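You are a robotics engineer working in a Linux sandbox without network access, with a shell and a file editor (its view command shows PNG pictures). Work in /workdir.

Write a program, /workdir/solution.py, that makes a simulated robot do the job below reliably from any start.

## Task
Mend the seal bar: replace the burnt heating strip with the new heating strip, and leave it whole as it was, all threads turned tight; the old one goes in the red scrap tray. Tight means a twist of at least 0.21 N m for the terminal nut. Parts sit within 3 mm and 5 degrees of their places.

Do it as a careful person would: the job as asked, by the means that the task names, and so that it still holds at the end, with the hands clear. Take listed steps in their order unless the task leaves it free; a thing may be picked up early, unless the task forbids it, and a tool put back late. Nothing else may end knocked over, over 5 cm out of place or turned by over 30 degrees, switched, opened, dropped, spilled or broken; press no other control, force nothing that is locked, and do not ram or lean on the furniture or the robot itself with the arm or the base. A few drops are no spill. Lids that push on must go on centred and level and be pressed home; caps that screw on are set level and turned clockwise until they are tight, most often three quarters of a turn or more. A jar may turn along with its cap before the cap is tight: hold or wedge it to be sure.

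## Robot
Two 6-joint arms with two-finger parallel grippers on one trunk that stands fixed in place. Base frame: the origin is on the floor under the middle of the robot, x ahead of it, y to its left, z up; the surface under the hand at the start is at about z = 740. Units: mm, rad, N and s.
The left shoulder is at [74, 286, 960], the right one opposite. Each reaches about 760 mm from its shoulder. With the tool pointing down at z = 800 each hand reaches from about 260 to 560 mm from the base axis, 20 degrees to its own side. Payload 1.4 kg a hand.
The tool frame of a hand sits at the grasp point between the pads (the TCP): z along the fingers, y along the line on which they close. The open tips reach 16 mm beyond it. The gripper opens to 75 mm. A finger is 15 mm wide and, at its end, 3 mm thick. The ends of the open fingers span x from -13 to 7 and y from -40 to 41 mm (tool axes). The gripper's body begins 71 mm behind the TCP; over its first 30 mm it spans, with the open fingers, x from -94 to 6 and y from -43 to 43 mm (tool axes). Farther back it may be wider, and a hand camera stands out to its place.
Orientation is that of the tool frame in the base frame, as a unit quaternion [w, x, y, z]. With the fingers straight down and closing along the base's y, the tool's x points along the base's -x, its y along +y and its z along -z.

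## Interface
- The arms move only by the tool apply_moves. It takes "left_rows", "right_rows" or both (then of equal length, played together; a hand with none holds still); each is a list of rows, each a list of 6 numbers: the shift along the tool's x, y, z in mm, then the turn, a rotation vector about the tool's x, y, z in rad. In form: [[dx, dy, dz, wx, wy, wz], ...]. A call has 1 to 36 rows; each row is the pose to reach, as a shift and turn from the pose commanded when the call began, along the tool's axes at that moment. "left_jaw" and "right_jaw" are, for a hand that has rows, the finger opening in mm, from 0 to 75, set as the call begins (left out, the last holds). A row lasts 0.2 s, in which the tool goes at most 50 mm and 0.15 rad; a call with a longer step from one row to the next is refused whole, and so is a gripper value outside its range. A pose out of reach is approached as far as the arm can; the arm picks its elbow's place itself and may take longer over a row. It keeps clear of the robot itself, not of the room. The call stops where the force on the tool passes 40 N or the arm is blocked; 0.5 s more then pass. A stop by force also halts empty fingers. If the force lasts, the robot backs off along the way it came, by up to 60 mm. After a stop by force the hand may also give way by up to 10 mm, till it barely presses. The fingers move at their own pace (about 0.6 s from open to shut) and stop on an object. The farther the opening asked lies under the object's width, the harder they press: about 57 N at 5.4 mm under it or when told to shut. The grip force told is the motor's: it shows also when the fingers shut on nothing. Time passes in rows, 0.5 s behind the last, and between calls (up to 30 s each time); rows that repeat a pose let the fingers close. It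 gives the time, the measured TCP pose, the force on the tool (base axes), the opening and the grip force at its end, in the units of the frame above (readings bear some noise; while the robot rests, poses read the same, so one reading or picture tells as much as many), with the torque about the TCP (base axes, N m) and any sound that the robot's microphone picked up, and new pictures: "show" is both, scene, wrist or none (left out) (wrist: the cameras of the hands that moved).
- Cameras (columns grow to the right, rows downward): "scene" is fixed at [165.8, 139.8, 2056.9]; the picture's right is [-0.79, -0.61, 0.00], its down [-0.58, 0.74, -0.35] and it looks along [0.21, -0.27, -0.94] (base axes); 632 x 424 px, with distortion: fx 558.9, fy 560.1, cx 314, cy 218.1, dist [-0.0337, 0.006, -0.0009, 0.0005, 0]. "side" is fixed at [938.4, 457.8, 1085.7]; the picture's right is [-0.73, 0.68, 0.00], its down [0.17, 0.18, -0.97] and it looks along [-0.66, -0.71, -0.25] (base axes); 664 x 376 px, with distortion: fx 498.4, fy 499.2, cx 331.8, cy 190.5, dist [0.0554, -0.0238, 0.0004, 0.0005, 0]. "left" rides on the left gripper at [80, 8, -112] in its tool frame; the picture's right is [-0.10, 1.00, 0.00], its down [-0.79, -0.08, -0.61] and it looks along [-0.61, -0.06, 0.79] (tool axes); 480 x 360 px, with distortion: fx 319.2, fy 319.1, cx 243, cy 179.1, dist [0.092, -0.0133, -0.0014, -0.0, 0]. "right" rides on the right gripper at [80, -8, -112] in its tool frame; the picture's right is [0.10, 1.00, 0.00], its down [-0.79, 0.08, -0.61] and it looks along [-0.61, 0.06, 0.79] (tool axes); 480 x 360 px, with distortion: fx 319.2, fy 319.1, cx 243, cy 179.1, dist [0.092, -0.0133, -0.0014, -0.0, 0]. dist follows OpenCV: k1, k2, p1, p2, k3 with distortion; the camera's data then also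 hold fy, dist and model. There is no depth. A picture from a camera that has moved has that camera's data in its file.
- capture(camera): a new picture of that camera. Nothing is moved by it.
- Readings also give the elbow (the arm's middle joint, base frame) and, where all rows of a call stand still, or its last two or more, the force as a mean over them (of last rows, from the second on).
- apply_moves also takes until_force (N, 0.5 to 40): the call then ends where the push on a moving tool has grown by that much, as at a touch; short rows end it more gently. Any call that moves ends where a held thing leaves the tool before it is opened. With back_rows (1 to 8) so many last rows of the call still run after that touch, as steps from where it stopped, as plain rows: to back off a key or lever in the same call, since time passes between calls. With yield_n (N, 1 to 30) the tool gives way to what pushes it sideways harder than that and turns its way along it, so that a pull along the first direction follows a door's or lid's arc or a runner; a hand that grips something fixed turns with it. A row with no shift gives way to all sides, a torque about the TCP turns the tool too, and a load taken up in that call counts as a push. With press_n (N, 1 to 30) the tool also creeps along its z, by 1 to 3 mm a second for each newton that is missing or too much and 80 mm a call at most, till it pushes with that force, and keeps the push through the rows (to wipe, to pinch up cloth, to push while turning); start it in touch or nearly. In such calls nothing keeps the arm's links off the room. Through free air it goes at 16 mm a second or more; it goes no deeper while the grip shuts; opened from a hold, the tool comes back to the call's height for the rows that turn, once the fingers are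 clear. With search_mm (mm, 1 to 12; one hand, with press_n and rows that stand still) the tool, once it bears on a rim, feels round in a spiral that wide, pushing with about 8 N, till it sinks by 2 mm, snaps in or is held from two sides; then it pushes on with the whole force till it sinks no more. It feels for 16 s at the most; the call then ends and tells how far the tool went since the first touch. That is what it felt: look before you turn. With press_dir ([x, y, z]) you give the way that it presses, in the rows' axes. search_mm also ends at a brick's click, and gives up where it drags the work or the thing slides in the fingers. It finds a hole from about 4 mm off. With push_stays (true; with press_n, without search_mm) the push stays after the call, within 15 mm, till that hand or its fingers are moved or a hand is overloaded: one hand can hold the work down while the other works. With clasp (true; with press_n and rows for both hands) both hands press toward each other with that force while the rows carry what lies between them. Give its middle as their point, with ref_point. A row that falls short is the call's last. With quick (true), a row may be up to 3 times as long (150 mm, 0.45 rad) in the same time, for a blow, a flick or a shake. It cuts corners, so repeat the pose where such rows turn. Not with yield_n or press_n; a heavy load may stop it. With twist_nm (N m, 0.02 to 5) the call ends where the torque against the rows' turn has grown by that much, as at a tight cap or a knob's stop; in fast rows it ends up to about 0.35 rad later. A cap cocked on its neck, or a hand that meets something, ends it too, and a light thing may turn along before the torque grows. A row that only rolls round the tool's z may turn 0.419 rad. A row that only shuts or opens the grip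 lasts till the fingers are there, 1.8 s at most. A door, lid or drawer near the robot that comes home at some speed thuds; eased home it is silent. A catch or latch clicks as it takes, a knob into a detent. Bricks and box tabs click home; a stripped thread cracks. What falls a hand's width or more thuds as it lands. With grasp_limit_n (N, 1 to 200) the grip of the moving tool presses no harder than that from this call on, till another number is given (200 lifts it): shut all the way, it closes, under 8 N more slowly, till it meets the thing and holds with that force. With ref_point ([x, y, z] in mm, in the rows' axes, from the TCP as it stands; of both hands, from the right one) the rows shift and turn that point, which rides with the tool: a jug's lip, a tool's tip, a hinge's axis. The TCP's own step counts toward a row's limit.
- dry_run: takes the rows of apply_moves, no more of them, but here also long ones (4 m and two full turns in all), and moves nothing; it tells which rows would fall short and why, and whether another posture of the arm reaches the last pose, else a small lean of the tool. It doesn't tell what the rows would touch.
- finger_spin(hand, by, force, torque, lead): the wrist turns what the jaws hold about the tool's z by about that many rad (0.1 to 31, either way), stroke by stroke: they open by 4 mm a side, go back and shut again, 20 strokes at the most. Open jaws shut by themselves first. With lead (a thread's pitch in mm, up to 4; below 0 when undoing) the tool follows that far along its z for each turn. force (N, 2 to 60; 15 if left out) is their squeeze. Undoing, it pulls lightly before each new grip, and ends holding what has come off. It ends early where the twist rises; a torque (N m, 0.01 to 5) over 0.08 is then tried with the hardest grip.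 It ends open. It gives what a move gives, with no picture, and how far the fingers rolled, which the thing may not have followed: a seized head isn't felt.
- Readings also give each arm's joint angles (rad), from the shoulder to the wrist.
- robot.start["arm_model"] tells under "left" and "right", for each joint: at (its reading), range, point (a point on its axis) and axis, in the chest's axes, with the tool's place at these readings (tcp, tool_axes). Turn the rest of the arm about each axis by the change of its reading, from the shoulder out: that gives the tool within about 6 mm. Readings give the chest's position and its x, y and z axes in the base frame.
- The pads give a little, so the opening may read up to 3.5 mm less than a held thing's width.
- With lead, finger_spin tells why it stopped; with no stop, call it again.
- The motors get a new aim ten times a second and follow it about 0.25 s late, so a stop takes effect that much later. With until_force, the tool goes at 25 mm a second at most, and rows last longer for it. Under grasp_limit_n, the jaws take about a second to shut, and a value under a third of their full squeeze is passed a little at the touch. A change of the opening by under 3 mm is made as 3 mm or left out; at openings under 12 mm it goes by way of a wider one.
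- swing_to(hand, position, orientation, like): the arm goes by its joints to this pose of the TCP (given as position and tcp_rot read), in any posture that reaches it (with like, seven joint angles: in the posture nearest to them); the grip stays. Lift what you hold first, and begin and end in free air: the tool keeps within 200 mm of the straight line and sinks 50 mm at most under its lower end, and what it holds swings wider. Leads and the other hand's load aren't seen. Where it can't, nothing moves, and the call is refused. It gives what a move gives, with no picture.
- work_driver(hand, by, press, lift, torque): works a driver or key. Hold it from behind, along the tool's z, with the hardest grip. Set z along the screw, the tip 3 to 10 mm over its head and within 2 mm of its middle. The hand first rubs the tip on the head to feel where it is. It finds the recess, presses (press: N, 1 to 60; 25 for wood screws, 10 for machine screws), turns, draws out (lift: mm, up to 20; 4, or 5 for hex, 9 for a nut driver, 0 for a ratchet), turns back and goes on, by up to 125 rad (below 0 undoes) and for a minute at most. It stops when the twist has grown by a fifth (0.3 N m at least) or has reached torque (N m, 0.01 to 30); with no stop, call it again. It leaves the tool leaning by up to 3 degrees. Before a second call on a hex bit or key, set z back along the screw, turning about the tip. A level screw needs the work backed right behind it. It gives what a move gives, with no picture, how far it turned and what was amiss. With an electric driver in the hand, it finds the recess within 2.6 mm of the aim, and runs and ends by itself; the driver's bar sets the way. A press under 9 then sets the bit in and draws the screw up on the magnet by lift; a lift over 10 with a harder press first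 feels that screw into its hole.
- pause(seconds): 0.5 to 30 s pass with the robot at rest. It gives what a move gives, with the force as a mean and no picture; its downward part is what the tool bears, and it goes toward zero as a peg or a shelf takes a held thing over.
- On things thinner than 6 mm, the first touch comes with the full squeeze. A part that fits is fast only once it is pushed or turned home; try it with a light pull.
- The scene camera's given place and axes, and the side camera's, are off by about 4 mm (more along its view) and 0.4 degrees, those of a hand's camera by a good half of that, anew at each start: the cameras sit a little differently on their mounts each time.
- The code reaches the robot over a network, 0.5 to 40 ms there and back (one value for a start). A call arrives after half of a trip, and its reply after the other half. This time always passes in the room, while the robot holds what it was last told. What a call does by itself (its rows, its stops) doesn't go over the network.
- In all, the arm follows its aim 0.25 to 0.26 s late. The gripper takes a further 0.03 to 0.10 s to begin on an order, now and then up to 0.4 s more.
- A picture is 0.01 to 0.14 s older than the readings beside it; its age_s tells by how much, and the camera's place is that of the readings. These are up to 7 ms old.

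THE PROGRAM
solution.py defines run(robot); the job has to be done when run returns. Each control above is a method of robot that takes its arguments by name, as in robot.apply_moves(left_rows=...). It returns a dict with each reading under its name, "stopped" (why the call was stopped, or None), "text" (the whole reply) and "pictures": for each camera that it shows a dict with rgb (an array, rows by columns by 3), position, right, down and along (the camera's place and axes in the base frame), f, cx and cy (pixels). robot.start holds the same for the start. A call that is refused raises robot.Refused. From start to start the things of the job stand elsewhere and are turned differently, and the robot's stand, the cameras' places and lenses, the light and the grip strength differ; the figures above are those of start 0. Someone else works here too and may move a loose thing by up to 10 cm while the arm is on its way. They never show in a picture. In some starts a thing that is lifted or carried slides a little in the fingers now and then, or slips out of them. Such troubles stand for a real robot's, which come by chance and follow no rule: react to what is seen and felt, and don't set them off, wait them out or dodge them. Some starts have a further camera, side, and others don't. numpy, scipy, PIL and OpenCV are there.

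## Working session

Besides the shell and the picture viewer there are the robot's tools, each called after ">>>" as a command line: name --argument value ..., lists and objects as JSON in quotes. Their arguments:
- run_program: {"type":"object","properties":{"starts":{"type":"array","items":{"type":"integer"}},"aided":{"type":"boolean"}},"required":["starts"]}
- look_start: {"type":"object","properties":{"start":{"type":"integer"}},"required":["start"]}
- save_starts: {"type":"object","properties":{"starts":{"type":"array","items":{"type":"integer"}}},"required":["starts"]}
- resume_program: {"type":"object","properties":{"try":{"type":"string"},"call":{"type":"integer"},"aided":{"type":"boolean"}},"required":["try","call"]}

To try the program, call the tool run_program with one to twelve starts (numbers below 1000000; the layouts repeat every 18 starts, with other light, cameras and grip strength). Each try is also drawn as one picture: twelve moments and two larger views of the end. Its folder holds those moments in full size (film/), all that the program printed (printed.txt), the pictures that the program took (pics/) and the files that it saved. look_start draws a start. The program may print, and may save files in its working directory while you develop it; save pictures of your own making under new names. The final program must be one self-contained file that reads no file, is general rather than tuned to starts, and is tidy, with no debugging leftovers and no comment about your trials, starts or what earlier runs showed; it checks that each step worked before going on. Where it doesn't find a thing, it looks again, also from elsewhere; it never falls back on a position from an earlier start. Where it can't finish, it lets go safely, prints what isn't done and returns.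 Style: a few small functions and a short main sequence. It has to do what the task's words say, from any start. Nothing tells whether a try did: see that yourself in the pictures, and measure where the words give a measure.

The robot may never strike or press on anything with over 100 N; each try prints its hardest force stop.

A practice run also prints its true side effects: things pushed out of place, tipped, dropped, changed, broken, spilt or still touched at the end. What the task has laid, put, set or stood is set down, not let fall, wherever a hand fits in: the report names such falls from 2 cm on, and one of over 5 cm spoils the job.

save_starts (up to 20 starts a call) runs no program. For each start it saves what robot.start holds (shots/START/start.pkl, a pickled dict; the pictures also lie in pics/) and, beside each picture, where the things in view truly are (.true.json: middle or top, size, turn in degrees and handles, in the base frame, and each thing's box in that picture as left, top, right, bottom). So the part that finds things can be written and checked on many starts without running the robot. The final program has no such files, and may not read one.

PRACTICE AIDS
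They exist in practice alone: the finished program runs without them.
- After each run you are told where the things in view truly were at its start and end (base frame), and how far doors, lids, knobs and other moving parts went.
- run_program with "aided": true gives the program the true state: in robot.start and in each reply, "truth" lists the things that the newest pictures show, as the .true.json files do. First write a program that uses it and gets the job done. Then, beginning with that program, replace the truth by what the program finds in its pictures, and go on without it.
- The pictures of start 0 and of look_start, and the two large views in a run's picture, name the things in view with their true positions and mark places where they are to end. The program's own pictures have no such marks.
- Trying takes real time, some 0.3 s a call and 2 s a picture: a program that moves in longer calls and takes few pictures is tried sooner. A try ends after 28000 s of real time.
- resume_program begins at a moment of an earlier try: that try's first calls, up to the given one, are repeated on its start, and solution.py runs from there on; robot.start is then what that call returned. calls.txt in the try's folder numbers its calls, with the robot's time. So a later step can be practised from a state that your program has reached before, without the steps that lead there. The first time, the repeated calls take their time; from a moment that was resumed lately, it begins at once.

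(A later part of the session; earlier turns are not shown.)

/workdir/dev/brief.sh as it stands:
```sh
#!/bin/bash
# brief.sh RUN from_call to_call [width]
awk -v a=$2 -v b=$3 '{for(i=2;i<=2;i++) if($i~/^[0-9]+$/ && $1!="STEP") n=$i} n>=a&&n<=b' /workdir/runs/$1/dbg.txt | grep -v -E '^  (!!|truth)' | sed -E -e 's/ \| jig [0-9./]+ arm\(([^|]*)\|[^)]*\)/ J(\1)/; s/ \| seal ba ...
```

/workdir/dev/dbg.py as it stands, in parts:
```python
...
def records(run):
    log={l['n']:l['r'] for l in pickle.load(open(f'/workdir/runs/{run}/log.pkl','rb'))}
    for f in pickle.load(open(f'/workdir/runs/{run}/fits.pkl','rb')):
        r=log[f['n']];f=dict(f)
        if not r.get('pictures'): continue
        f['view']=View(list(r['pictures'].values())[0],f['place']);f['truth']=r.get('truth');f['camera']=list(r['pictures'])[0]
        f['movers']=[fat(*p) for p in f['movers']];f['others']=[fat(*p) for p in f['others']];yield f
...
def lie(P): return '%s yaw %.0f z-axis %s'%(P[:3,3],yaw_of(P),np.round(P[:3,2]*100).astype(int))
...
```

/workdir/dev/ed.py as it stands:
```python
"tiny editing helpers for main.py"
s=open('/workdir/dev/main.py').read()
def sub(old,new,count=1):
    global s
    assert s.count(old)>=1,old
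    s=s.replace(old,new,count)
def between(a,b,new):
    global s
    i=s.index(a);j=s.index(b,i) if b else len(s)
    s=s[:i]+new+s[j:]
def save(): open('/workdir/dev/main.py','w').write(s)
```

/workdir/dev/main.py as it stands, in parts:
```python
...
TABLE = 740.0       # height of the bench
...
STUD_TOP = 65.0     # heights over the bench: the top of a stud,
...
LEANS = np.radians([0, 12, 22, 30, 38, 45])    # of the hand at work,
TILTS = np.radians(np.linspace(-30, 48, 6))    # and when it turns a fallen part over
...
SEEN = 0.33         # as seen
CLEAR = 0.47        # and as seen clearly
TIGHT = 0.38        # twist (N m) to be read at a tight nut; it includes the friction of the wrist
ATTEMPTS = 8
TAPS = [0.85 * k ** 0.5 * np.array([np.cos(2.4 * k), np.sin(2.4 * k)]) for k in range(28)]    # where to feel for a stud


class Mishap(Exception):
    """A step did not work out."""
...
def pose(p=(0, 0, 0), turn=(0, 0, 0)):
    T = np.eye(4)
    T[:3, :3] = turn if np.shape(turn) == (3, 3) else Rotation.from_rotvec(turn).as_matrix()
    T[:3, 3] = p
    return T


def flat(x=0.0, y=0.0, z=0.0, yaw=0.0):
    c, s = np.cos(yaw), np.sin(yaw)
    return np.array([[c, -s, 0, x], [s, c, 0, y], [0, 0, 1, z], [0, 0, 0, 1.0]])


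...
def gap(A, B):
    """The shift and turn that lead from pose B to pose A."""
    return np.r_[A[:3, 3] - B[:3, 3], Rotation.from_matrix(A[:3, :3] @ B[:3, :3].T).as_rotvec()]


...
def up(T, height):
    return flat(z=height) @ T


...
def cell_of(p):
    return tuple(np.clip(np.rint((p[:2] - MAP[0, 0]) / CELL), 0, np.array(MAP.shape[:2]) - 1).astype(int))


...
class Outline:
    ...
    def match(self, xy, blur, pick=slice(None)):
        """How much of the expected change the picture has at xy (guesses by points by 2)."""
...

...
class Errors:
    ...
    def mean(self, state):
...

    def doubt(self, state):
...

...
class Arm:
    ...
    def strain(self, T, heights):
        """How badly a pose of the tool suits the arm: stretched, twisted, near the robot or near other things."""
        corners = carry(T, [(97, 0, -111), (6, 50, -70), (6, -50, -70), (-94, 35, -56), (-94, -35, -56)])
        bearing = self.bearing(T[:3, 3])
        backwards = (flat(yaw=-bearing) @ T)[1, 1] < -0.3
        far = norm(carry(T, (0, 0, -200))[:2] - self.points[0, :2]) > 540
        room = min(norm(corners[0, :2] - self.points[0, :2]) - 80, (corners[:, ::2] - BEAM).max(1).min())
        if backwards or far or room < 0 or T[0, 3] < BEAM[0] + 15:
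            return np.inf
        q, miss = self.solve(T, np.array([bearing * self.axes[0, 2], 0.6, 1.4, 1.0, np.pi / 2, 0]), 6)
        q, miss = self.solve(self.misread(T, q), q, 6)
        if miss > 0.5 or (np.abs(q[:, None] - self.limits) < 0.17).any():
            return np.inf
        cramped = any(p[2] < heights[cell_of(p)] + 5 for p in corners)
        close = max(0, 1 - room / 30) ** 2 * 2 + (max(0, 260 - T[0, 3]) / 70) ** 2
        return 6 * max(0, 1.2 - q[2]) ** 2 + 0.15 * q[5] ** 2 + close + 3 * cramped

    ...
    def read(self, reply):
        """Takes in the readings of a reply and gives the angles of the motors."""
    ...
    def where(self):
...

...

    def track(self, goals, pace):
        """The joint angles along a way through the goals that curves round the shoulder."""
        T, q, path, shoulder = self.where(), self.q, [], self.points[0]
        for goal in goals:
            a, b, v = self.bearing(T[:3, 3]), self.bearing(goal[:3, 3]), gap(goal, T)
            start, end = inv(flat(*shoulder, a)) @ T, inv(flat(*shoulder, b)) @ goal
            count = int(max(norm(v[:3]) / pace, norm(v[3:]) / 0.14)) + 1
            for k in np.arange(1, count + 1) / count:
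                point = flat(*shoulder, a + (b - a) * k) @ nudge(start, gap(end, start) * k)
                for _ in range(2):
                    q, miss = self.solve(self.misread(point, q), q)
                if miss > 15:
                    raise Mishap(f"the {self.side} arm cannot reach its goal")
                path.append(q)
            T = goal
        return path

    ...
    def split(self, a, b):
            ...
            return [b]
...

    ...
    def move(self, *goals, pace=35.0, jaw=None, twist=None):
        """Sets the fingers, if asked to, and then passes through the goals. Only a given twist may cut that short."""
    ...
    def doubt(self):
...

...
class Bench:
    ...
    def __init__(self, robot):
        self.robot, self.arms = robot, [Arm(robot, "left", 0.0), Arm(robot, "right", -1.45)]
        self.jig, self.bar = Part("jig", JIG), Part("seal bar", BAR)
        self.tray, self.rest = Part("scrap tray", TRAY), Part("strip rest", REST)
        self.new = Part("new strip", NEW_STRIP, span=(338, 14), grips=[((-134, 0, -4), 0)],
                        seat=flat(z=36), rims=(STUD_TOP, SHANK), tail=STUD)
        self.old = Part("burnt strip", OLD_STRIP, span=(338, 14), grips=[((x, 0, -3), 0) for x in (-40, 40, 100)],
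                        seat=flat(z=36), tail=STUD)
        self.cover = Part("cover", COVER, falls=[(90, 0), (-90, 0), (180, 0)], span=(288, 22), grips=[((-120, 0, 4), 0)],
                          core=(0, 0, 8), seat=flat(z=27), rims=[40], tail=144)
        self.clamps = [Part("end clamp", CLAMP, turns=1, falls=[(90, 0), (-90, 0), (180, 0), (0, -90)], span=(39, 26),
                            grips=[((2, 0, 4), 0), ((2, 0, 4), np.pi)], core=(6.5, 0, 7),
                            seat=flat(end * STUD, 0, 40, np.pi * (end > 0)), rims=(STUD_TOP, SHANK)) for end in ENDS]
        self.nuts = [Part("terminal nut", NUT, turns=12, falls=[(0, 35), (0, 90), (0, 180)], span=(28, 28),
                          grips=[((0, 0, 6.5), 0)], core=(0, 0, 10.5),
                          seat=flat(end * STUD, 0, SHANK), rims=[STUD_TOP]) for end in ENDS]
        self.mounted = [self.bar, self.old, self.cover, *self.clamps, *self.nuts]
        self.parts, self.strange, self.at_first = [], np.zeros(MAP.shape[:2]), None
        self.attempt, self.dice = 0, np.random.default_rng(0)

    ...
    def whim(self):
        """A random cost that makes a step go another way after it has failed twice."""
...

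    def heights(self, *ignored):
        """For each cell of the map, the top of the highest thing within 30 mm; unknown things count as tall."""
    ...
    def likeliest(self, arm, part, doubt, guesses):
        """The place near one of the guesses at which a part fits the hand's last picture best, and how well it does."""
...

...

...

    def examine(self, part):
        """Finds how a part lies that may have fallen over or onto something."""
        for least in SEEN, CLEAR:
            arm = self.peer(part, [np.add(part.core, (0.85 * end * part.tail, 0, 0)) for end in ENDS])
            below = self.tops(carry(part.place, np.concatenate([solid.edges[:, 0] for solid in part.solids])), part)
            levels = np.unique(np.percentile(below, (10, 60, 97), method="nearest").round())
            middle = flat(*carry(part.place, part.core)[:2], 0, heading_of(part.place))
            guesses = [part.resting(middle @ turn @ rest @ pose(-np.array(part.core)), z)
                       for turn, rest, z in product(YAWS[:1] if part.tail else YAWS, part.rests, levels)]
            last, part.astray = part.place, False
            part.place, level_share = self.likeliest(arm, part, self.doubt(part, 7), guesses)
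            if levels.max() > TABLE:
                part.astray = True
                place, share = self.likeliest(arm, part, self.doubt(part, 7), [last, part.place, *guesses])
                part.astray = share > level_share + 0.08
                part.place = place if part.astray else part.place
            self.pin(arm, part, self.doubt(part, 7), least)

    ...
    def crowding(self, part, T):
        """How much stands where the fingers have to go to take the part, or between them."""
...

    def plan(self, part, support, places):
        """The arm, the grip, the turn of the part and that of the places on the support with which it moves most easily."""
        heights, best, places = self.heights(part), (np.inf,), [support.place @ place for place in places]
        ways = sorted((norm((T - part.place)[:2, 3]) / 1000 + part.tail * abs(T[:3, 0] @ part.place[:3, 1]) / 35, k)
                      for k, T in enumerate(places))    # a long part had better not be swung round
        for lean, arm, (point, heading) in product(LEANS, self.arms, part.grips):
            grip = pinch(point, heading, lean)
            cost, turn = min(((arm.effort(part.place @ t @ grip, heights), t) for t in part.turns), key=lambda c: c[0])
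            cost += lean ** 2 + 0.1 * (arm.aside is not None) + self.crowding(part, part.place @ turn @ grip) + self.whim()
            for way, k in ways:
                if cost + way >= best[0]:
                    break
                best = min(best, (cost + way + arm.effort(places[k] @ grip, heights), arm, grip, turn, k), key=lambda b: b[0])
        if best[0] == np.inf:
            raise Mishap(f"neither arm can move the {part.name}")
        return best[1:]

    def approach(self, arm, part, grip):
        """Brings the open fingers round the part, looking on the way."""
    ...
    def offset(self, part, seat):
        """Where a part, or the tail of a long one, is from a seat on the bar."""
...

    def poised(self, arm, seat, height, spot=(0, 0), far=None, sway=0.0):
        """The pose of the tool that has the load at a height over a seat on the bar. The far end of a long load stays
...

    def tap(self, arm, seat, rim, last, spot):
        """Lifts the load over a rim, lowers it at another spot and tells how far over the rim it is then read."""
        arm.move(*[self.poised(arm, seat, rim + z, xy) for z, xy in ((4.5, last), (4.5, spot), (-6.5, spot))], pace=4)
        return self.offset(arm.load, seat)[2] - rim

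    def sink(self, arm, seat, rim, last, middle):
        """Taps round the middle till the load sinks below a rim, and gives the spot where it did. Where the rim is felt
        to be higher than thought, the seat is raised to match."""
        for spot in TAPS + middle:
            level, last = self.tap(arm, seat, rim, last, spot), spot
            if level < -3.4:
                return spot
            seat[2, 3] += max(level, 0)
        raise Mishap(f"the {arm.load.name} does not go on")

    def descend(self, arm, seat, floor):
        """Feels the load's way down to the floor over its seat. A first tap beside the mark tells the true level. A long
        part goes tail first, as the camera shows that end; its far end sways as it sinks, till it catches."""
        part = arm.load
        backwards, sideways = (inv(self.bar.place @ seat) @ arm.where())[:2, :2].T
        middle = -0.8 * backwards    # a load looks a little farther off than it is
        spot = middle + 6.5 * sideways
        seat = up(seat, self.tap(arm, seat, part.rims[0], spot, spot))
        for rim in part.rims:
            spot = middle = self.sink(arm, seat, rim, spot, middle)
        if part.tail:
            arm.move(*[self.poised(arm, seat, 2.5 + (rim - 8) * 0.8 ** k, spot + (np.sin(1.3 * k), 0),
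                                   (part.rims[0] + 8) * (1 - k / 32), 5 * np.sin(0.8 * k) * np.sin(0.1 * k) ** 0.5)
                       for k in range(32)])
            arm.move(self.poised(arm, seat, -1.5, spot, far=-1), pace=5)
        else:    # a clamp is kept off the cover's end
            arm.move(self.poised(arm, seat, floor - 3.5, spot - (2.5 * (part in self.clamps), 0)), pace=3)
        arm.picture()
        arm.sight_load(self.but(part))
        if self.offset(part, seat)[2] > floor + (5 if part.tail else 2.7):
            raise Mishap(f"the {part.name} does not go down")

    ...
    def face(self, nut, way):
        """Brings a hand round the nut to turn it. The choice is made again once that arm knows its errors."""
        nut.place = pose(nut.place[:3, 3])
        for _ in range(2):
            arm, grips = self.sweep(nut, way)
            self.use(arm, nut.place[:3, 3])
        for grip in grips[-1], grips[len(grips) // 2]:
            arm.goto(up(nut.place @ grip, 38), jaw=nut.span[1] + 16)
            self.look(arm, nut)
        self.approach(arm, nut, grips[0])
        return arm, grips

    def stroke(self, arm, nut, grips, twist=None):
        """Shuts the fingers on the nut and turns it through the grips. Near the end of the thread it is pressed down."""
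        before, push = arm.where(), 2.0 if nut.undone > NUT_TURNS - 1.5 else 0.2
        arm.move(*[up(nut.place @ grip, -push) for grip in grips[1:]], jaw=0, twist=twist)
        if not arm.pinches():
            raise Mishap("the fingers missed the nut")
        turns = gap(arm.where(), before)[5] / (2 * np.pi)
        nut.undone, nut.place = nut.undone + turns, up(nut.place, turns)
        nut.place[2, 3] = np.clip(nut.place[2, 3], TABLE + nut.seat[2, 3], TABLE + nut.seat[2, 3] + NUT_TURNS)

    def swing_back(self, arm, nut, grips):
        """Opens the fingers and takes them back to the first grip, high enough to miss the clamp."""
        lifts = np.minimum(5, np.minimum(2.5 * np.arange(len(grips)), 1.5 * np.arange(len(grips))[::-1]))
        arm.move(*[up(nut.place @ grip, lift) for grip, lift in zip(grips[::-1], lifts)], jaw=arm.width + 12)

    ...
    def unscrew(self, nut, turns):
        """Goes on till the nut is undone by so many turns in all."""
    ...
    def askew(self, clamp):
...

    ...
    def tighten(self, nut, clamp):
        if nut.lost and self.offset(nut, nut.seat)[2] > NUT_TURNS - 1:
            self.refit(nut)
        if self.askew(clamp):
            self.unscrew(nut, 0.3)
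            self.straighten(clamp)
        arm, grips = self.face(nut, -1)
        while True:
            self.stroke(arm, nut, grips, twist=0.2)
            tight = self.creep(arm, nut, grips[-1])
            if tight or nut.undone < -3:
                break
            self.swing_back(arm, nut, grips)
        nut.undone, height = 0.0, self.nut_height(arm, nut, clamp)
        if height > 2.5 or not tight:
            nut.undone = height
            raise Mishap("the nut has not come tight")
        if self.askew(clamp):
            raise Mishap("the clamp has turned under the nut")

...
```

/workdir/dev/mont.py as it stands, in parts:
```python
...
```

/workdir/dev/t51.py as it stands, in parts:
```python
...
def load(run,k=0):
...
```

```bash
cd /workdir; grep -E "look (789|791) " runs/043_start117/dbg.txt | cut -c1-250; dev/brief.sh 043_start117 791 820 60 | grep "^ at" | tr '\n' ' ' | sed 's/ at //g' | cut -c1-600; echo; dev/brief.sh 043_start117 830 950 200 | awk '/^ at/{c++; if(c>3)next} !/^ at/{c=0} {print}' | grep -v -E "^ (move)" | tail -22 | head -14; python3 dev/mont.py view/m4.jpg 2 640 runs/043_start117/ov_{791,789}.jpg
```

```text
  look 789  | jig 0.69/0.69/0.80 arm(1.8 -2.0 -0.7|-0.1 -0.1 -0.0) | seal bar 0.67 -0.4 -0.1 0.0 -0.0° | load 0.83(-1.0 0.1 -0.2|-0.0 0.1 0.0) at [161.6  -5.1  90.9]
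  look 791  | jig 0.66/0.66/0.80 arm(1.0 -1.9 -0.2|-0.1 -0.0 -0.1) | seal bar 0.63 -0.4 0.0 0.0 0.0° | load 0.85(-1.0 0.1 -0.2|-0.0 0.1 0.0) at [162.9  -4.7  78.1]
[3. 3. 3.3]  [ 2.4 -0.7 10.4]  [ 2.5 0.1 10.2]  [ 2.2 -1.1 10.3]  [ 2.9 0.6 10.5]  [ 2.4 -1. 10.6]  [ 2.4 -1. 10.7]  [ 2.9 0.5 10.6]  [ 2.4 -0.9 10.6]  [ 3.5 1.1 10.7]  [ 2.3 -0.9 10.6]  [ 2.2 -1. 10.4]  [ 2.7 0.1 10.4]  [ 2.2 -0.9 10.5]  [ 3.4 0.1 10.5]  [ 2.4 -0. 10.5]  [ 2.6 -0.8 10.6]  [ 3.7 1.1 10.4]  [ 2.4 -0.7 10.7]  [ 2.6 -0.9 10.6]  [ 3.2 1.3 10.2]  [ 2.3 -0.9 10.5]  [ 3.2 0.2 10.6]  [ 2.6 -0. 10.7]  [ 2.4 -0.9 10.5]  [ 3.6 1.2 10.6]  [ 2.4 -0.8 10.5]  [ 3.1 -0. 10.6]  [ 3.2 1. 10.5]  

 look 909 J(1.3 1.0 0.1)
 pin 909 | terminal 0.67 -0.1 -0.1 0.0 -0.2° [ 307.9 -463. 740. ] yaw 51 z-axis [ 0 0 100] {U68 T52 E42 D50} [([300,-460,748],157,0),([322,-368,748],143,0)]
 plan 0.3s right lean 0 grip [-1.2 0. 21.2] to [484.4 -95.4 794. ] 105
 plan 0.2s right lean 12 grip [-3. 0. 20.9] to [484.4 -95.4 794. ] 45
 look 911 | terminal 0.69 -1.2 -2.1 0.0 0.4°
 look 913 | terminal 0.60 -0.6 -1.9 0.0 0.8°
 look 917 | load 0.79(-1.2 0.2 0.0|-0.1 0.2 0)
 look 919 J(0.4 -0.9 -0.3)| load 0.84(-1.2 0.1 -0.2|-0.0 0.1 0) at [160. -1.7 93.9]
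 look 921 J(-0.3 -0.0 -0.3)| load 0.84(-1.2 0.1 -0.2|-0.0 0.1 0) at [158.6 -3.4 77.1]
 at [1.3 4.9 7.5] 
 at [ 1.6 -3.3 10.9] 
 at [ 2.6 -0.8 10.8] 
 MISHAP 950 the terminal nut does not go on sink<descend<thread<transfer<refit<persist
 MISHAP 950 giving up after 8 attempts persist
```

View /workdir/view/m4.jpg

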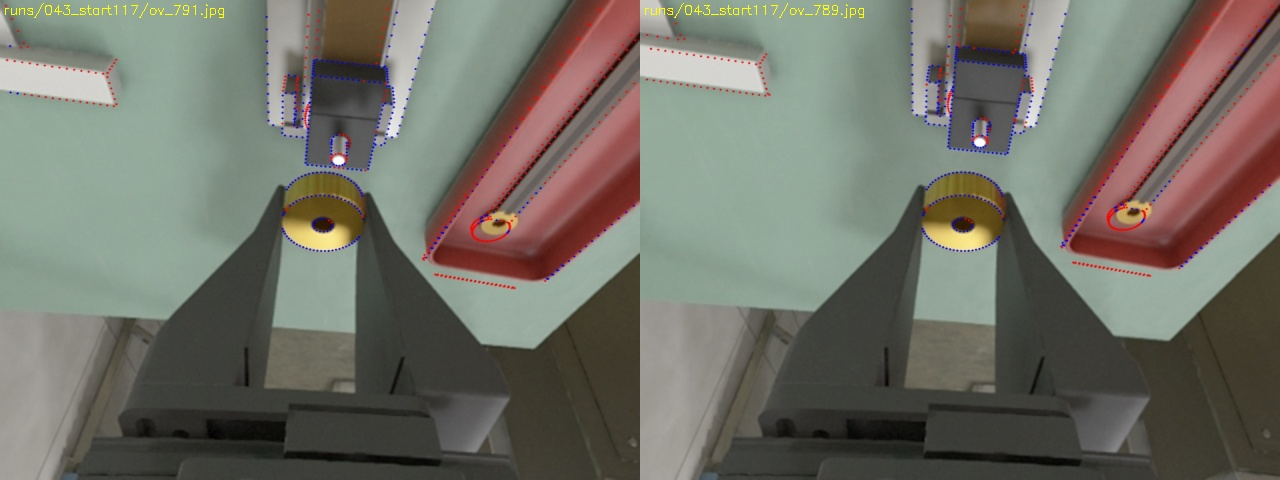

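```bash
cd /workdir; dev/brief.sh 043_start117 921 950 60 | grep "^ at" | tr '\n' ' ' | sed 's/ at //g' | cut -c1-600; cat > dev/t61.py <<'E'
import glob,re,os,sys,collections,numpy as np
S=collections.defaultdict(list)
for d in sorted(sum((glob.glob(f'/workdir/runs/{p}_*') for p in sys.argv[1:]),[])):
    f=d+'/dbg.txt'
    if not os.path.exists(f): continue
    taps=[]
    for l in open(f):
        if l.startswith('STEP'): k=' '.join(l.split()[2:]).split(' n=')[0];taps=[]
        if l.startswith('  plan'): lean=l.split()[2][0]+l.split()[4];taps=[]
        if l.startswith('    at'): taps.append(list(map(float,l.split('[')[1].split(']')[0].split())))
        if l.startswith('  held') or 'does not go on' in l:
            rim={'put a nut back':11,'put a clamp back':25,'fit the new strip':29,'put the cover back':13}.get(k)
            if rim and taps: S[k].append((d.split('runs/')[1].replace('start',''),lean,len(taps)-1,taps[0][2]-rim,taps[0][:2],taps[-1],'does not' in l))
for k,v in S.items():
    print(k,len(v),'taps',sorted(collections.Counter(x[2] for x in v).items()),'first level pct',np.percentile([x[3] for x in v],[0,5,25,50,75,95,100]).round(1))
    for x in v:
        if x[3]<-3 or x[2]>7: print('   ',x[:3],'%.1f'%x[3],x[4:])
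    L=collections.defaultdict(list)
    for x in v:
        if not x[-1]: L[x[1]].append(x[5][:2]+[x[3]])
    print('  ',' '.join('%s(%d) %s±%s'%(a,len(b),np.mean(b,0).round(1),np.std(b,0).round(1)[:2]) for a,b in sorted(L.items()) if len(b)>2))
E
python3 dev/t61.py 037 042 043
```

```text
[1.3 4.9 7.5]  [ 1.6 -3.3 10.9]  [ 2.6 -0.8 10.8]  [ 0.4 -3.2 10.9]  [ 1.4 -0.4 10.9]  [ 1.1 -3.6 10.8]  [ 2.6 -1.2 10.8]  [ 2.7 -0.3 11.1]  [ 0.3 -3.8 10.8]  [ 2.4 -1.8 10.6]  [ 2.4 -2.5 11. ]  [ 2.3 -5.5 10.4]  [ 2.8 -1.5 10.8]  [-0.6 -3.9 10.9]  [ 4.2 -2. 11. ]  [ 2.9 -1. 10.7]  [-0.6 -6.5 10.8]  [ 5.4 -0.7 10.9]  [ 1.1 -3.7 11. ]  [ 4.2 -3.6 10.6]  [ 4.3 -1.1 11.3]  [-1.4 -4.2 10.4]  [ 4.8 -1.4 10.5]  [ 1.1 -0.8 10.4]  [ 1.5 -6.1 10.3]  [ 2.8 -3. 10.8]  [-0.3 -4.4 10.3]  [ 2.8 -2.6 10.2]  [ 3.4 0.3 10.6]  
fit the new strip 25 taps [(2, 23), (4, 1), (5, 1)] first level pct [-4.4 -2.4 -1.6 -1.3 -0.6 -0.   0.8]
    ('042_10', 'l12', 5) -4.4 ([-2.0, 6.6], [1.5, 0.3, 10.8], False)
   r0(15) [-0.  -0.2 -1.3]±[0.4 0.3] r12(4) [-1.  -0.4 -0.6]±[0.8 0.4]
put the cover back 27 taps [(1, 24), (28, 3)] first level pct [-7.  -5.8 -1.9 -1.1 -0.8 -0.1  1.3]
    ('037_68', 'r0', 1) -3.1 ([-1.3, 5.0], [-1.4, -0.5, 6.3], False)
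    ('042_1', 'r30', 1) -7.0 ([-0.3, 2.9], [0.9, -0.4, 6.4], False)
    ('042_13', 'r38', 1) -5.0 ([3.0, 2.6], [-1.5, -0.6, 5.3], False)
    ('042_3', 'r0', 28) -0.8 ([-1.8, 6.7], [-4.5, 4.1, 12.5], True)
    ('042_3', 'r0', 28) -1.3 ([-0.7, 6.1], [-3.5, 4.7, 12.6], True)
    ('042_3', 'r0', 28) -1.1 ([-1.5, 7.1], [-2.3, 3.7, 12.5], True)
    ('042_3', 'r0', 1) -6.2 ([9.1, 3.4], [10.5, -3.1, 9.5], False)
    ('043_123', 'r0', 1) -3.4 ([-1.0, 6.4], [-1.4, -0.6, 6.3], False)
   r0(13) [-0.  -0.6 -1.5]±[3.3 0.8] r22(4) [-2.2  0.3 -1.2]±[0.4 0.2]
put a clamp back 41 taps [(2, 13), (3, 12), (4, 6), (5, 1), (6, 1), (7, 2), (8, 2), (11, 1), (12, 1), (14, 1), (15, 1)] first level pct [-4.9 -2.9 -1.7 -1.1 -0.6  0.3  2.9]
    ('037_51', 'r0', 8) -1.1 ([2.3, 4.4], [0.9, 0.9, 7.3], False)
    ('037_66', 'l12', 15) -4.9 ([0.2, 6.2], [5.4, -0.6, 6.7], False)
    ('037_72', 'r0', 6) -3.2 ([1.3, 5.0], [2.2, 0.8, 7.6], False)
    ('037_82', 'r0', 14) -2.7 ([0.4, 5.8], [2.6, -0.8, 6.5], False)
    ('042_1', 'r45', 12) 2.9 ([-6.0, -5.2], [-1.9, -1.2, 8.5], False)
    ('043_108', 'r22', 11) -2.0 ([0.4, 5.9], [1.1, -0.2, 8.1], False)
    ('043_117', 'r12', 8) -1.6 ([0.5, 6.6], [1.7, 0.1, 6.7], False)
   l0(4) [ 1.3  0.3 -1.7]±[1.3 0.1] r0(16) [ 1.2  0.2 -1.5]±[0.7 0.5] r22(4) [ 0.6 -0.2 -1.3]±[0.9 0.5] r30(5) [-0.5 -0.8 -0.9]±[0.6 0.3] r38(6) [-0.4  0.8 -0.5]±[0.6 0.8]
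put a nut back 40 taps [(1, 15), (2, 7), (3, 1), (4, 5), (5, 4), (6, 1), (8, 1), (10, 1), (11, 1), (15, 1), (28, 3)] first level pct [-7.7 -4.8 -3.1 -1.6 -0.6  0.2  0.5]
    ('037_62', 'r0', 1) -3.1 ([0.8, 6.7], [2.1, 0.3, 5.8], False)
    ('037_67', 'r30', 28) -4.8 ([-0.8, 1.9], [1.9, 2.9, 15.0], True)
    ('037_67', 'r30', 8) -1.6 ([5.9, 7.4], [-1.2, -2.6, 7.6], False)
    ('037_67', 'r0', 15) -1.0 ([2.7, 3.9], [0.0, 2.2, 5.7], False)
    ('037_68', 'r0', 2) -5.0 ([-0.1, 6.7], [2.4, 1.8, 5.5], False)
    ('037_75', 'r0', 10) 0.0 ([2.5, 4.7], [-0.3, 0.5, 5.1], False)
    ('037_77', 'r0', 3) -3.2 ([1.8, 5.3], [2.4, -1.6, 5.6], False)
    ('037_77', 'l0', 1) -3.1 ([0.6, 5.9], [1.4, -0.7, 6.0], False)
    ('037_78', 'r0', 4) -4.4 ([2.2, 3.1], [2.4, 1.2, 7.5], False)
    ('037_82', 'r0', 1) -3.7 ([1.3, 5.9], [2.1, -1.0, 5.3], False)
    ('037_82', 'l0', 6) -3.5 ([0.6, 5.8], [3.2, -0.2, 5.9], False)
    ('042_10', 'r0', 1) -3.7 ([0.3, 6.5], [0.6, -0.2, 6.1], False)
    ('043_117', 'r12', 28) -7.7 ([3.0, 3.0], [3.2, 1.0, 10.5], True)
    ('043_117', 'r30', 11) -2.0 ([6.8, 2.5], [6.3, -9.8, 6.3], False)
    ('043_117', 'r12', 28) -3.5 ([1.3, 4.9], [3.4, 0.3, 10.6], True)
    ('043_123', 'r0', 1) -3.5 ([2.6, 7.2], [2.4, -0.2, 5.5], False)
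   l0(4) [ 1.2 -0.4 -2.2]±[1.2 0.8] l30(3) [-0.3 -0.  -0.2]±[1.5 0.2] r0(17) [ 1.3  0.1 -2.3]±[1. 1.] r22(3) [ 2.2  0.1 -1.3]±[0.8 0.6] r30(5) [ 2.1 -2.4 -1.4]±[3.  3.9]
```

```bash
cd /workdir/dev; cat > e6.py <<'E'
from ed import *
# deeper grips
sub("grips=[((-134, 0, -4), 0)]","grips=[((-134, 0, -5), 0)]")
sub("grips=[((x, 0, -3), 0) for x","grips=[((x, 0, -4.5), 0) for x")
sub("grips=[((2, 0, 4), 0), ((2, 0, 4), np.pi)]","grips=[((2, 0, 2), 0), ((2, 0, 2), np.pi)]")
sub("grips=[((0, 0, 6.5), 0)]","grips=[((0, 0, 2.5), 0)]")
sub('''        self.approach(arm, nut, grips[0])
        return arm, grips
''','''        self.approach(arm, nut, self.deepened(nut, grips)[0])
        return arm, grips

    def deepened(self, nut, grips):
        """The higher the nut stands over its clamp, the deeper the fingers may take it."""
        return [up(grip, -0.7 * (nut.place[2, 3] - TABLE - nut.seat[2, 3])) for grip in grips]
''')
sub("for grip in grips[1:]], jaw=0, twist=twist)","for grip in self.deepened(nut, grips[1:])], jaw=0, twist=twist)")
sub('''        arm.move(*[up(nut.place @ grip, lift) for grip, lift in zip(grips[::-1], lifts)], jaw=arm.width + 12)''',
'''        goals = [up(nut.place @ grip, lift) for grip, lift in zip(self.deepened(nut, grips[::-1]), lifts)]
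        arm.move(*goals, jaw=arm.width + 12)''')
sub('''        if self.askew(clamp):
            self.unscrew(nut, 0.3)
''','''        if self.askew(clamp):
            if nut.undone < 0.3:
                self.unscrew(nut, 0.3)
''')
# paths never turn through the back
between('    def track(self','                for _ in range(2):\n                    q, miss','''    def polar(self, T):
        """A pose as its bearing, its heading from there, and the shift and turn that are left without these two."""
        bearing = self.bearing(T[:3, 3])
        T = inv(flat(*self.points[0], bearing)) @ T
        heading = np.arctan2(-T[0, 1], T[1, 1])
        return np.r_[bearing, heading, T[:3, 3], gap(flat(yaw=-heading) @ T, DOWN)[3:]]

    def track(self, goals, pace):
        """The joint angles along a way through the goals that curves round the shoulder."""
        T, q, path = self.where(), self.q, []
        for goal in goals:
            start, end, v = self.polar(T), self.polar(goal), gap(goal, T)
            count = int(max(norm(v[:3]) / pace, norm(v[3:]) / 0.14, abs(sum((end - start)[:2])) / 0.14)) + 1
            for bearing, heading, *rest in np.linspace(start, end, count + 1)[1:]:
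                point = flat(*self.points[0], bearing) @ flat(*rest[:3], heading) @ pose(turn=rest[3:]) @ DOWN
''')
sub('''        bearing = self.bearing(T[:3, 3])
        backwards = (flat(yaw=-bearing) @ T)[1, 1] < -0.3
''','''        bearing = self.bearing(T[:3, 3])
        backwards = (flat(yaw=-bearing) @ T)[1, 1] < -0.3
''')
sub('''ATTEMPTS = 8
''','''ATTEMPTS = 8
DOWN = np.diag([-1.0, 1, -1, 1])    # the tool, pointing down
''')
# collisions cost by their depth
sub('''        cramped = any(p[2] < heights[cell_of(p)] + 5 for p in corners)
''','''        overlap = max(heights[cell_of(p)] + 5 - p[2] for p in corners)
''')
sub("+ close + 3 * cramped","+ close + (overlap > 0) * (3 + overlap / 4)")
# taps
between('    def tap(self','    def descend','''    def tap(self, arm, seat, rim, last, spot):
        """Lifts the load over a rim, lowers it at another spot and tells where from the rim's middle it is then read."""
        arm.move(*[self.poised(arm, seat, rim + z, xy) for z, xy in ((4.5, last), (4.5, spot), (-6.5, spot))], pace=4)
        return self.offset(arm.load, up(seat, rim))

    def sink(self, arm, seat, rim, last, middle):
        """Taps round the middle till the load sinks below a rim, and gives the spot where it did. Where the rim is felt
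        to be higher than thought, the seat is raised to match."""
        for spot in TAPS + middle:
            felt, last = self.tap(arm, seat, rim, last, spot), spot
            if felt[2] < -3.4 and norm(felt[:2]) < 8:
                return spot
            seat[2, 3] += max(felt[2], 0)
        raise Mishap(f"the {arm.load.name} does not go on")

''')
sub("seat = up(seat, self.tap(arm, seat, part.rims[0], spot, spot))","seat = up(seat, max(-3, self.tap(arm, seat, part.rims[0], spot, spot)[2]))")
# leaning back as a last resort
sub("for lean, arm, (point, heading) in product(LEANS, self.arms, part.grips):","for lean, arm, (point, heading) in product([*LEANS, TILTS[0]], self.arms, part.grips):")
sub("            cost += lean ** 2 + 0.1 * (arm.aside is not None) + self.crowding(part, part.place @ turn @ grip) + self.whim()\n",
"            cost += lean ** 2 + 8 * (lean < 0) + 0.1 * (arm.aside is not None) + self.whim()\n            cost += self.crowding(part, part.place @ turn @ grip)\n")
# hanging on a stud
sub("        for least in SEEN, CLEAR:\n","        for least in SEEN, CLEAR if self.attempt < 3 else SEEN:\n")
sub("[last, part.place, *guesses])","[last, part.place, *guesses, *self.hanging(part)])")
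sub('''    def examine(self, part):''','''    def hanging(self, part):
        """The ways in which a small part near a stud may hang aslant on its tip."""
        tips = [self.bar.place @ up(clamp.seat, STUD_TOP - 2 - clamp.seat[2, 3]) for clamp in self.clamps]
        slants = [flat(yaw=yaw) @ pose(turn=(roll, 0.65, 0)) for yaw, roll in product(np.linspace(-0.6, 0.6, 5), repeat=2)]
        return [tip @ slant for tip in tips for slant in slants if not part.tail and norm((tip - part.place)[:2, 3]) < 50]

    def examine(self, part):''')
save()
E
python3 e6.py; cat > t62.py <<'E'
"offline: examine on logged pictures"
from t51 import *
dbg.OUT=sys.stdout;dbg.R=type('X',(),dict(n=0,truths=lambda *a:''))
for run,ns in (('043_start120',(160,162,182,184,186,195,201)),('043_start131',(191,193,195,197,210))):
    B=load(run,-1);part=B.clamps[1 if run[-1]=='1' else 0]
    for f in records(run):
        if f['n'] in ns and f['movers'][0].name=='end clamp':
            A=B.arms[f['camera']=='right'];A.view=f['view'];hand=[p for p in f['others'] if p.name.startswith(('finger','palm'))];A.hand=lambda:hand
            B.mounted=[p for p in B.mounted if p is not part];part.place=f['movers'][0].place;part.astray=True
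            P,s=B.likeliest(A,part,B.doubt(part,7),B.hanging(part));print(run,f['n'],'%.2f was %.2f'%(s,f['result'][1]),lie(P))
E
python3 t62.py
```

```text
043_start120 160 0.71 was 0.40 [ 510.73 -188.49  798.72] yaw 65 z-axis [37 66 65]
043_start120 162 0.75 was 0.60 [ 519.69 -186.73  797.  ] yaw 72 z-axis [40 63 66]
043_start120 182 0.70 was 0.59 [ 518.56 -187.23  796.33] yaw 88 z-axis [48 48 73]
043_start120 184 0.68 was 0.28 [ 513.87 -192.56  798.14] yaw 90 z-axis [53 50 69]
043_start120 186 0.65 was 0.39 [ 510.69 -190.95  801.05] yaw 103 z-axis [42 50 76]
043_start120 195 0.64 was 0.52 [ 513.04 -188.34  798.07] yaw 90 z-axis [46 49 74]
043_start120 201 0.85 was 0.70 [ 509.37 -186.91  798.97] yaw 91 z-axis [49 51 71]
043_start131 191 0.79 was 0.63 [353.24 266.15 797.97] yaw -98 z-axis [-26 -73  63]
043_start131 193 0.59 was 0.46 [350.08 268.61 799.85] yaw -95 z-axis [-25 -75  61]
043_start131 195 0.78 was 0.36 [350.45 268.77 799.83] yaw -77 z-axis [-25 -75  61]
043_start131 197 0.76 was 0.63 [351.95 271.89 797.04] yaw -103 z-axis [-23 -70  67]
043_start131 210 0.62 was 0.51 [351.54 268.42 798.11] yaw -133 z-axis [-46 -62  63]
```

```bash
cd /workdir; wc -l dev/main.py; cat dev/sol.sh; cat solution.py; sed -n 1,200p dev/main.py
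```

```text
1397 dev/main.py
#!/bin/bash
cat > /workdir/solution.py <<X
import sys
sys.path.insert(0,'/workdir/dev')
import dbg
def run(robot):
    dbg.go(robot$1)
X
date
import sys
sys.path.insert(0,'/workdir/dev')
import dbg
def run(robot):
    dbg.go(robot,drops=(3,4,5,6,7,8,9,10,11,13),carried=0)
"""Replaces the burnt heating strip of a seal bar.

Every part is known as a small solid model. The scene camera finds the parts roughly. The hand cameras then lay the
models' outlines on their pictures, which tells where a part is, how it sits in the fingers and how far the arm's own
readings are off. Poses are 4 x 4 matrices; lengths are in mm and angles in rad.
"""
from contextlib import suppress
from copy import copy
from itertools import chain, product

import cv2
import numpy as np
from numpy.linalg import inv, norm
from scipy.linalg import block_diag
from scipy.ndimage import distance_transform_edt, label
from scipy.spatial import ConvexHull
from scipy.spatial.transform import Rotation

TABLE = 740.0       # height of the bench
BEAM = (185, 880)   # the beam that bears the arms, with some room round it, ends at this x and z
STUD = 158.0        # the two studs stand this far from the middle of the bar
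STUD_TOP = 65.0     # heights over the bench: the top of a stud,
SHANK = 54.0        # the shoulder under its thread
CARRY = 90.0        # and the level at which things are carried
CELL = 3.0          # grain of the map of the bench
MAP = np.mgrid[60:820:CELL, -640:500:CELL].transpose(1, 2, 0)
LEANS = np.radians([0, 12, 22, 30, 38, 45])    # of the hand at work,
TILTS = np.radians(np.linspace(-30, 48, 6))    # and when it turns a fallen part over
NUT_TURNS = 6.0     # turns between a tight nut and a free one, at 1 mm a turn
FAINT = 0.2         # share of its outline by which a part counts as glimpsed,
SEEN = 0.33         # as seen
CLEAR = 0.47        # and as seen clearly
TIGHT = 0.38        # twist (N m) to be read at a tight nut; it includes the friction of the wrist
ATTEMPTS = 8
DOWN = np.diag([-1.0, 1, -1, 1])    # the tool, pointing down
TAPS = [0.85 * k ** 0.5 * np.array([np.cos(2.4 * k), np.sin(2.4 * k)]) for k in range(28)]    # where to feel for a stud


class Mishap(Exception):
    """A step did not work out."""


# ---------------------------------------------------------------- poses

def pose(p=(0, 0, 0), turn=(0, 0, 0)):
    T = np.eye(4)
    T[:3, :3] = turn if np.shape(turn) == (3, 3) else Rotation.from_rotvec(turn).as_matrix()
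    T[:3, 3] = p
    return T


def flat(x=0.0, y=0.0, z=0.0, yaw=0.0):
    c, s = np.cos(yaw), np.sin(yaw)
    return np.array([[c, -s, 0, x], [s, c, 0, y], [0, 0, 1, z], [0, 0, 0, 1.0]])


def pinch(p, heading=0.0, lean=0.0):
    """The tool pose with the fingertips at p, pointing down and leaning so that they point towards the heading."""
    return flat(*p, heading) @ pose(turn=(0, np.pi - lean, 0)) @ flat(1.2 - 6.1 * lean, 0, -14.7)


def gap(A, B):
    """The shift and turn that lead from pose B to pose A."""
    return np.r_[A[:3, 3] - B[:3, 3], Rotation.from_matrix(A[:3, :3] @ B[:3, :3].T).as_rotvec()]


def nudge(T, v):
    return pose(T[:3, 3] + v[:3], Rotation.from_rotvec(v[3:]).as_matrix() @ T[:3, :3])


def heading_of(T):
    return np.arctan2(T[1, 0], T[0, 0])


def up(T, height):
    return flat(z=height) @ T


def carry(T, points):
    return np.asarray(points, float) @ T[:3, :3].T + T[:3, 3]


def unit(v):
    return v / (norm(v, axis=-1, keepdims=True) + 1e-12)


def dot(a, b):
    return (a * b).sum(-1)


def levered(v):
    """Maps a small motion about one point to the same motion about the point v away."""
    return np.block([[np.eye(3), np.cross(np.eye(3), v).T], [np.zeros((3, 3)), np.eye(3)]])


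def cell_of(p):
    return tuple(np.clip(np.rint((p[:2] - MAP[0, 0]) / CELL), 0, np.array(MAP.shape[:2]) - 1).astype(int))


def leeway(*sigma):
    """The covariance of a pose, from three deviations in mm and three in degrees."""
    return np.diag(np.square(np.multiply(sigma, [1, 1, 1, *[np.pi / 180] * 3]))) + 1e-12 * np.eye(6)


def loose(mm, degrees):
    return leeway(mm, mm, 0.1, 0, 0, degrees)


# ---------------------------------------------------------------- models

GREEN, STEEL, BRASS, BLACK = (105, 135, 115), (150, 150, 150), (140, 105, 25), (35, 36, 38)
TAN, MICA, BURNT, BROWN, RED = (145, 105, 62), (170, 155, 120), (70, 50, 42), (62, 36, 28), (130, 35, 35)
PLATE = (151, 151, 151)
FLANKS = {BRASS: (90, 85, 25), PLATE: GREEN}    # upright faces of metal mirror the bench


def tone(colour):
    return np.log(np.add(colour, 20.0))


class Solid:
    """A convex body, with points along its edges (place, step to the next one, normals of both faces)."""

    def __init__(self, corners, colour, spacing=3.0):
        hull = ConvexHull(corners)
        self.corners, self.planes = hull.points[hull.vertices], np.unique(hull.equations.round(6), axis=0)
        self.tones = tone(np.where(np.abs(self.planes[:, 2:3]) > 0.5, colour, FLANKS.get(colour, colour)))
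        rows = []
        for (i, k), j in np.ndenumerate(hull.neighbors):
            n1, n2 = hull.equations[[i, j], :3]
            if spacing and i < j and n1 @ n2 < 0.9999:
                a, b = hull.points[np.delete(hull.simplices[i], k)]
                count = int(norm(b - a) / spacing) + 1
                rows += [[a + (b - a) * (s + 0.5) / count, (b - a) / count, n1, n2] for s in range(count)]
        self.edges = np.reshape(rows, (-1, 4, 3))


def box(x, y, z, colour, spacing=3.0):
    return Solid([(a, b, c) for a in x for b in y for c in z], colour, spacing)


def disc(x, radius, z, colour):
    turns = np.linspace(0, 2 * np.pi, 32 if radius > 6 else 16, endpoint=False)
    return Solid([(x + radius * np.cos(a), radius * np.sin(a), c) for a in turns for c in z], colour, 2.0)


def finger(side):
    """Only the tip has edges to be looked for; the rest just hides things."""
    cuts = [(14.7, -7, 0, 2.7), (-8, -26.4, 0.3, 6.7), (-45, -64, 0.3, 21), (-70, -94, -2, 30)]
    rings = [[(x, side * y, z) for x in (4.6, back) for y in (inner, outer)] for z, back, inner, outer in cuts]
    return [Solid(rings[k] + rings[k + 1], BLACK, 0 if k else 1.5) for k in range(3)]


ENDS = (1, -1)
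YAWS = [flat(yaw=k * np.pi / 9) for k in range(18)]
FINGERS = {side: finger(side) for side in ENDS}
PALM = [box((-94, 6), (-70, 70), (-100, -60), BLACK, 0)]
JIG = [box((-189.7, 189.7), (-33.5, 33.5), (0, 4), PLATE, 5)] + [
    box(np.multiply(a, x), np.multiply(b, y), (4, 18.7), STEEL)
    for a in ENDS for b in ENDS for x, y in (((161.5, 179), (19.5, 25.1)), ((179, 184.2), (2.5, 25.1)))]
BAR = [box((-175, 175), (-15.8, 15.8), (4, 26), STEEL, 4), box((-148, 148), (-3.5, 3.5), (26, 36), BROWN, 4)] + [
    disc(a * STUD, *rest) for a in ENDS
    for rest in ((10, (26, 36), BROWN), (2.95, (36, STUD_TOP), STEEL))]
EYELETS = [disc(a * STUD, 11, (0.5, 3.6), BRASS) for a in ENDS]
NEW_STRIP, OLD_STRIP = ([box((-148.5, 148.5), (-7, 7), (0, 4), colour, 4)] + EYELETS for colour in (MICA, BURNT))
COVER = [box((-144, 144), (-10.9, 10.9), (13, 16), TAN)] + [box((-144, 144), (a * 8, a * 10.9), (0, 13), TAN) for a in ENDS]
CLAMP = [box((-13, 13), (-13, 13), (0, 14), BLACK, 2), box((13, 26), (-13, 13), (3.5, 14), BLACK, 2),
         disc(0, 3.7, (-0.02, 14.02), (8, 8, 8))]
NUT = [disc(0, 14.04, (5, 16), BRASS), disc(0, 7, (0, 5), BRASS), disc(0, 3.4, (-0.02, 16.02), (55, 52, 20))]
REST = [box((-102, 102), (-13, 13), (0, 3), PLATE, 5)] + [box((a * 102, a * 118), (-50, 50), (0, 14), PLATE) for a in ENDS]
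TRAY = [box((-186, 186), (-39, 39), (0, 4), RED, 0)] + [    # only the outside of its rim shows as an edge
    box(np.multiply(a, x), np.multiply(a, y), z, RED, spacing) for a in ENDS for x, y, z, spacing in (
        ((-186, 186), (35, 41.5), (0, 24), 0), ((-176, 176), (41, 41.8), (22, 24), 5),
        ((183, 189), (-38, 38), (0, 24), 0), ((188.5, 189.3), (-28, 28), (22, 24), 3))]


class Part:
    """A thing and its place. `turns` are the yaws at which it looks the same, `falls` the other ways in which it can
    lie, `span` its length and width between the fingers, `grips` the points and headings at which the fingertips may
    hold it, `core` the point by which it is turned over, `seat` its place on the bar, `rims` the levels at which it may
    catch on the way there and `tail` the distance to the end of a long part."""

    def __init__(self, name, solids, place=None, turns=2, falls=(), span=(0, 0), grips=(), core=(0, 0, 0),
                 seat=np.eye(4), rims=(), tail=0.0):
        self.name, self.solids, self.place = name, solids, place
        self.span, self.grips, self.core, self.seat, self.tail = span, grips, core, seat, tail
        self.rims = np.subtract(rims, seat[2, 3])
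        self.turns = [flat(yaw=2 * np.pi * k / turns) for k in range(turns)]
        self.rests = [pose(turn=np.radians((roll, pitch, 0))) for roll, pitch in ((0, 0), *falls)]
        self.lay = self.refuge = None     # where it last lay, and where it can be set down
        self.lost = self.astray = False   # whether it has to be found anew, and whether it may lie askew on something
        self.undone = 0.0                 # the turns by which it is unscrewed

    def at(self, place):
        twin = copy(self)
        twin.place = place
        return twin

    def moved(self, motion):
        return self.at(motion @ self.place)
```

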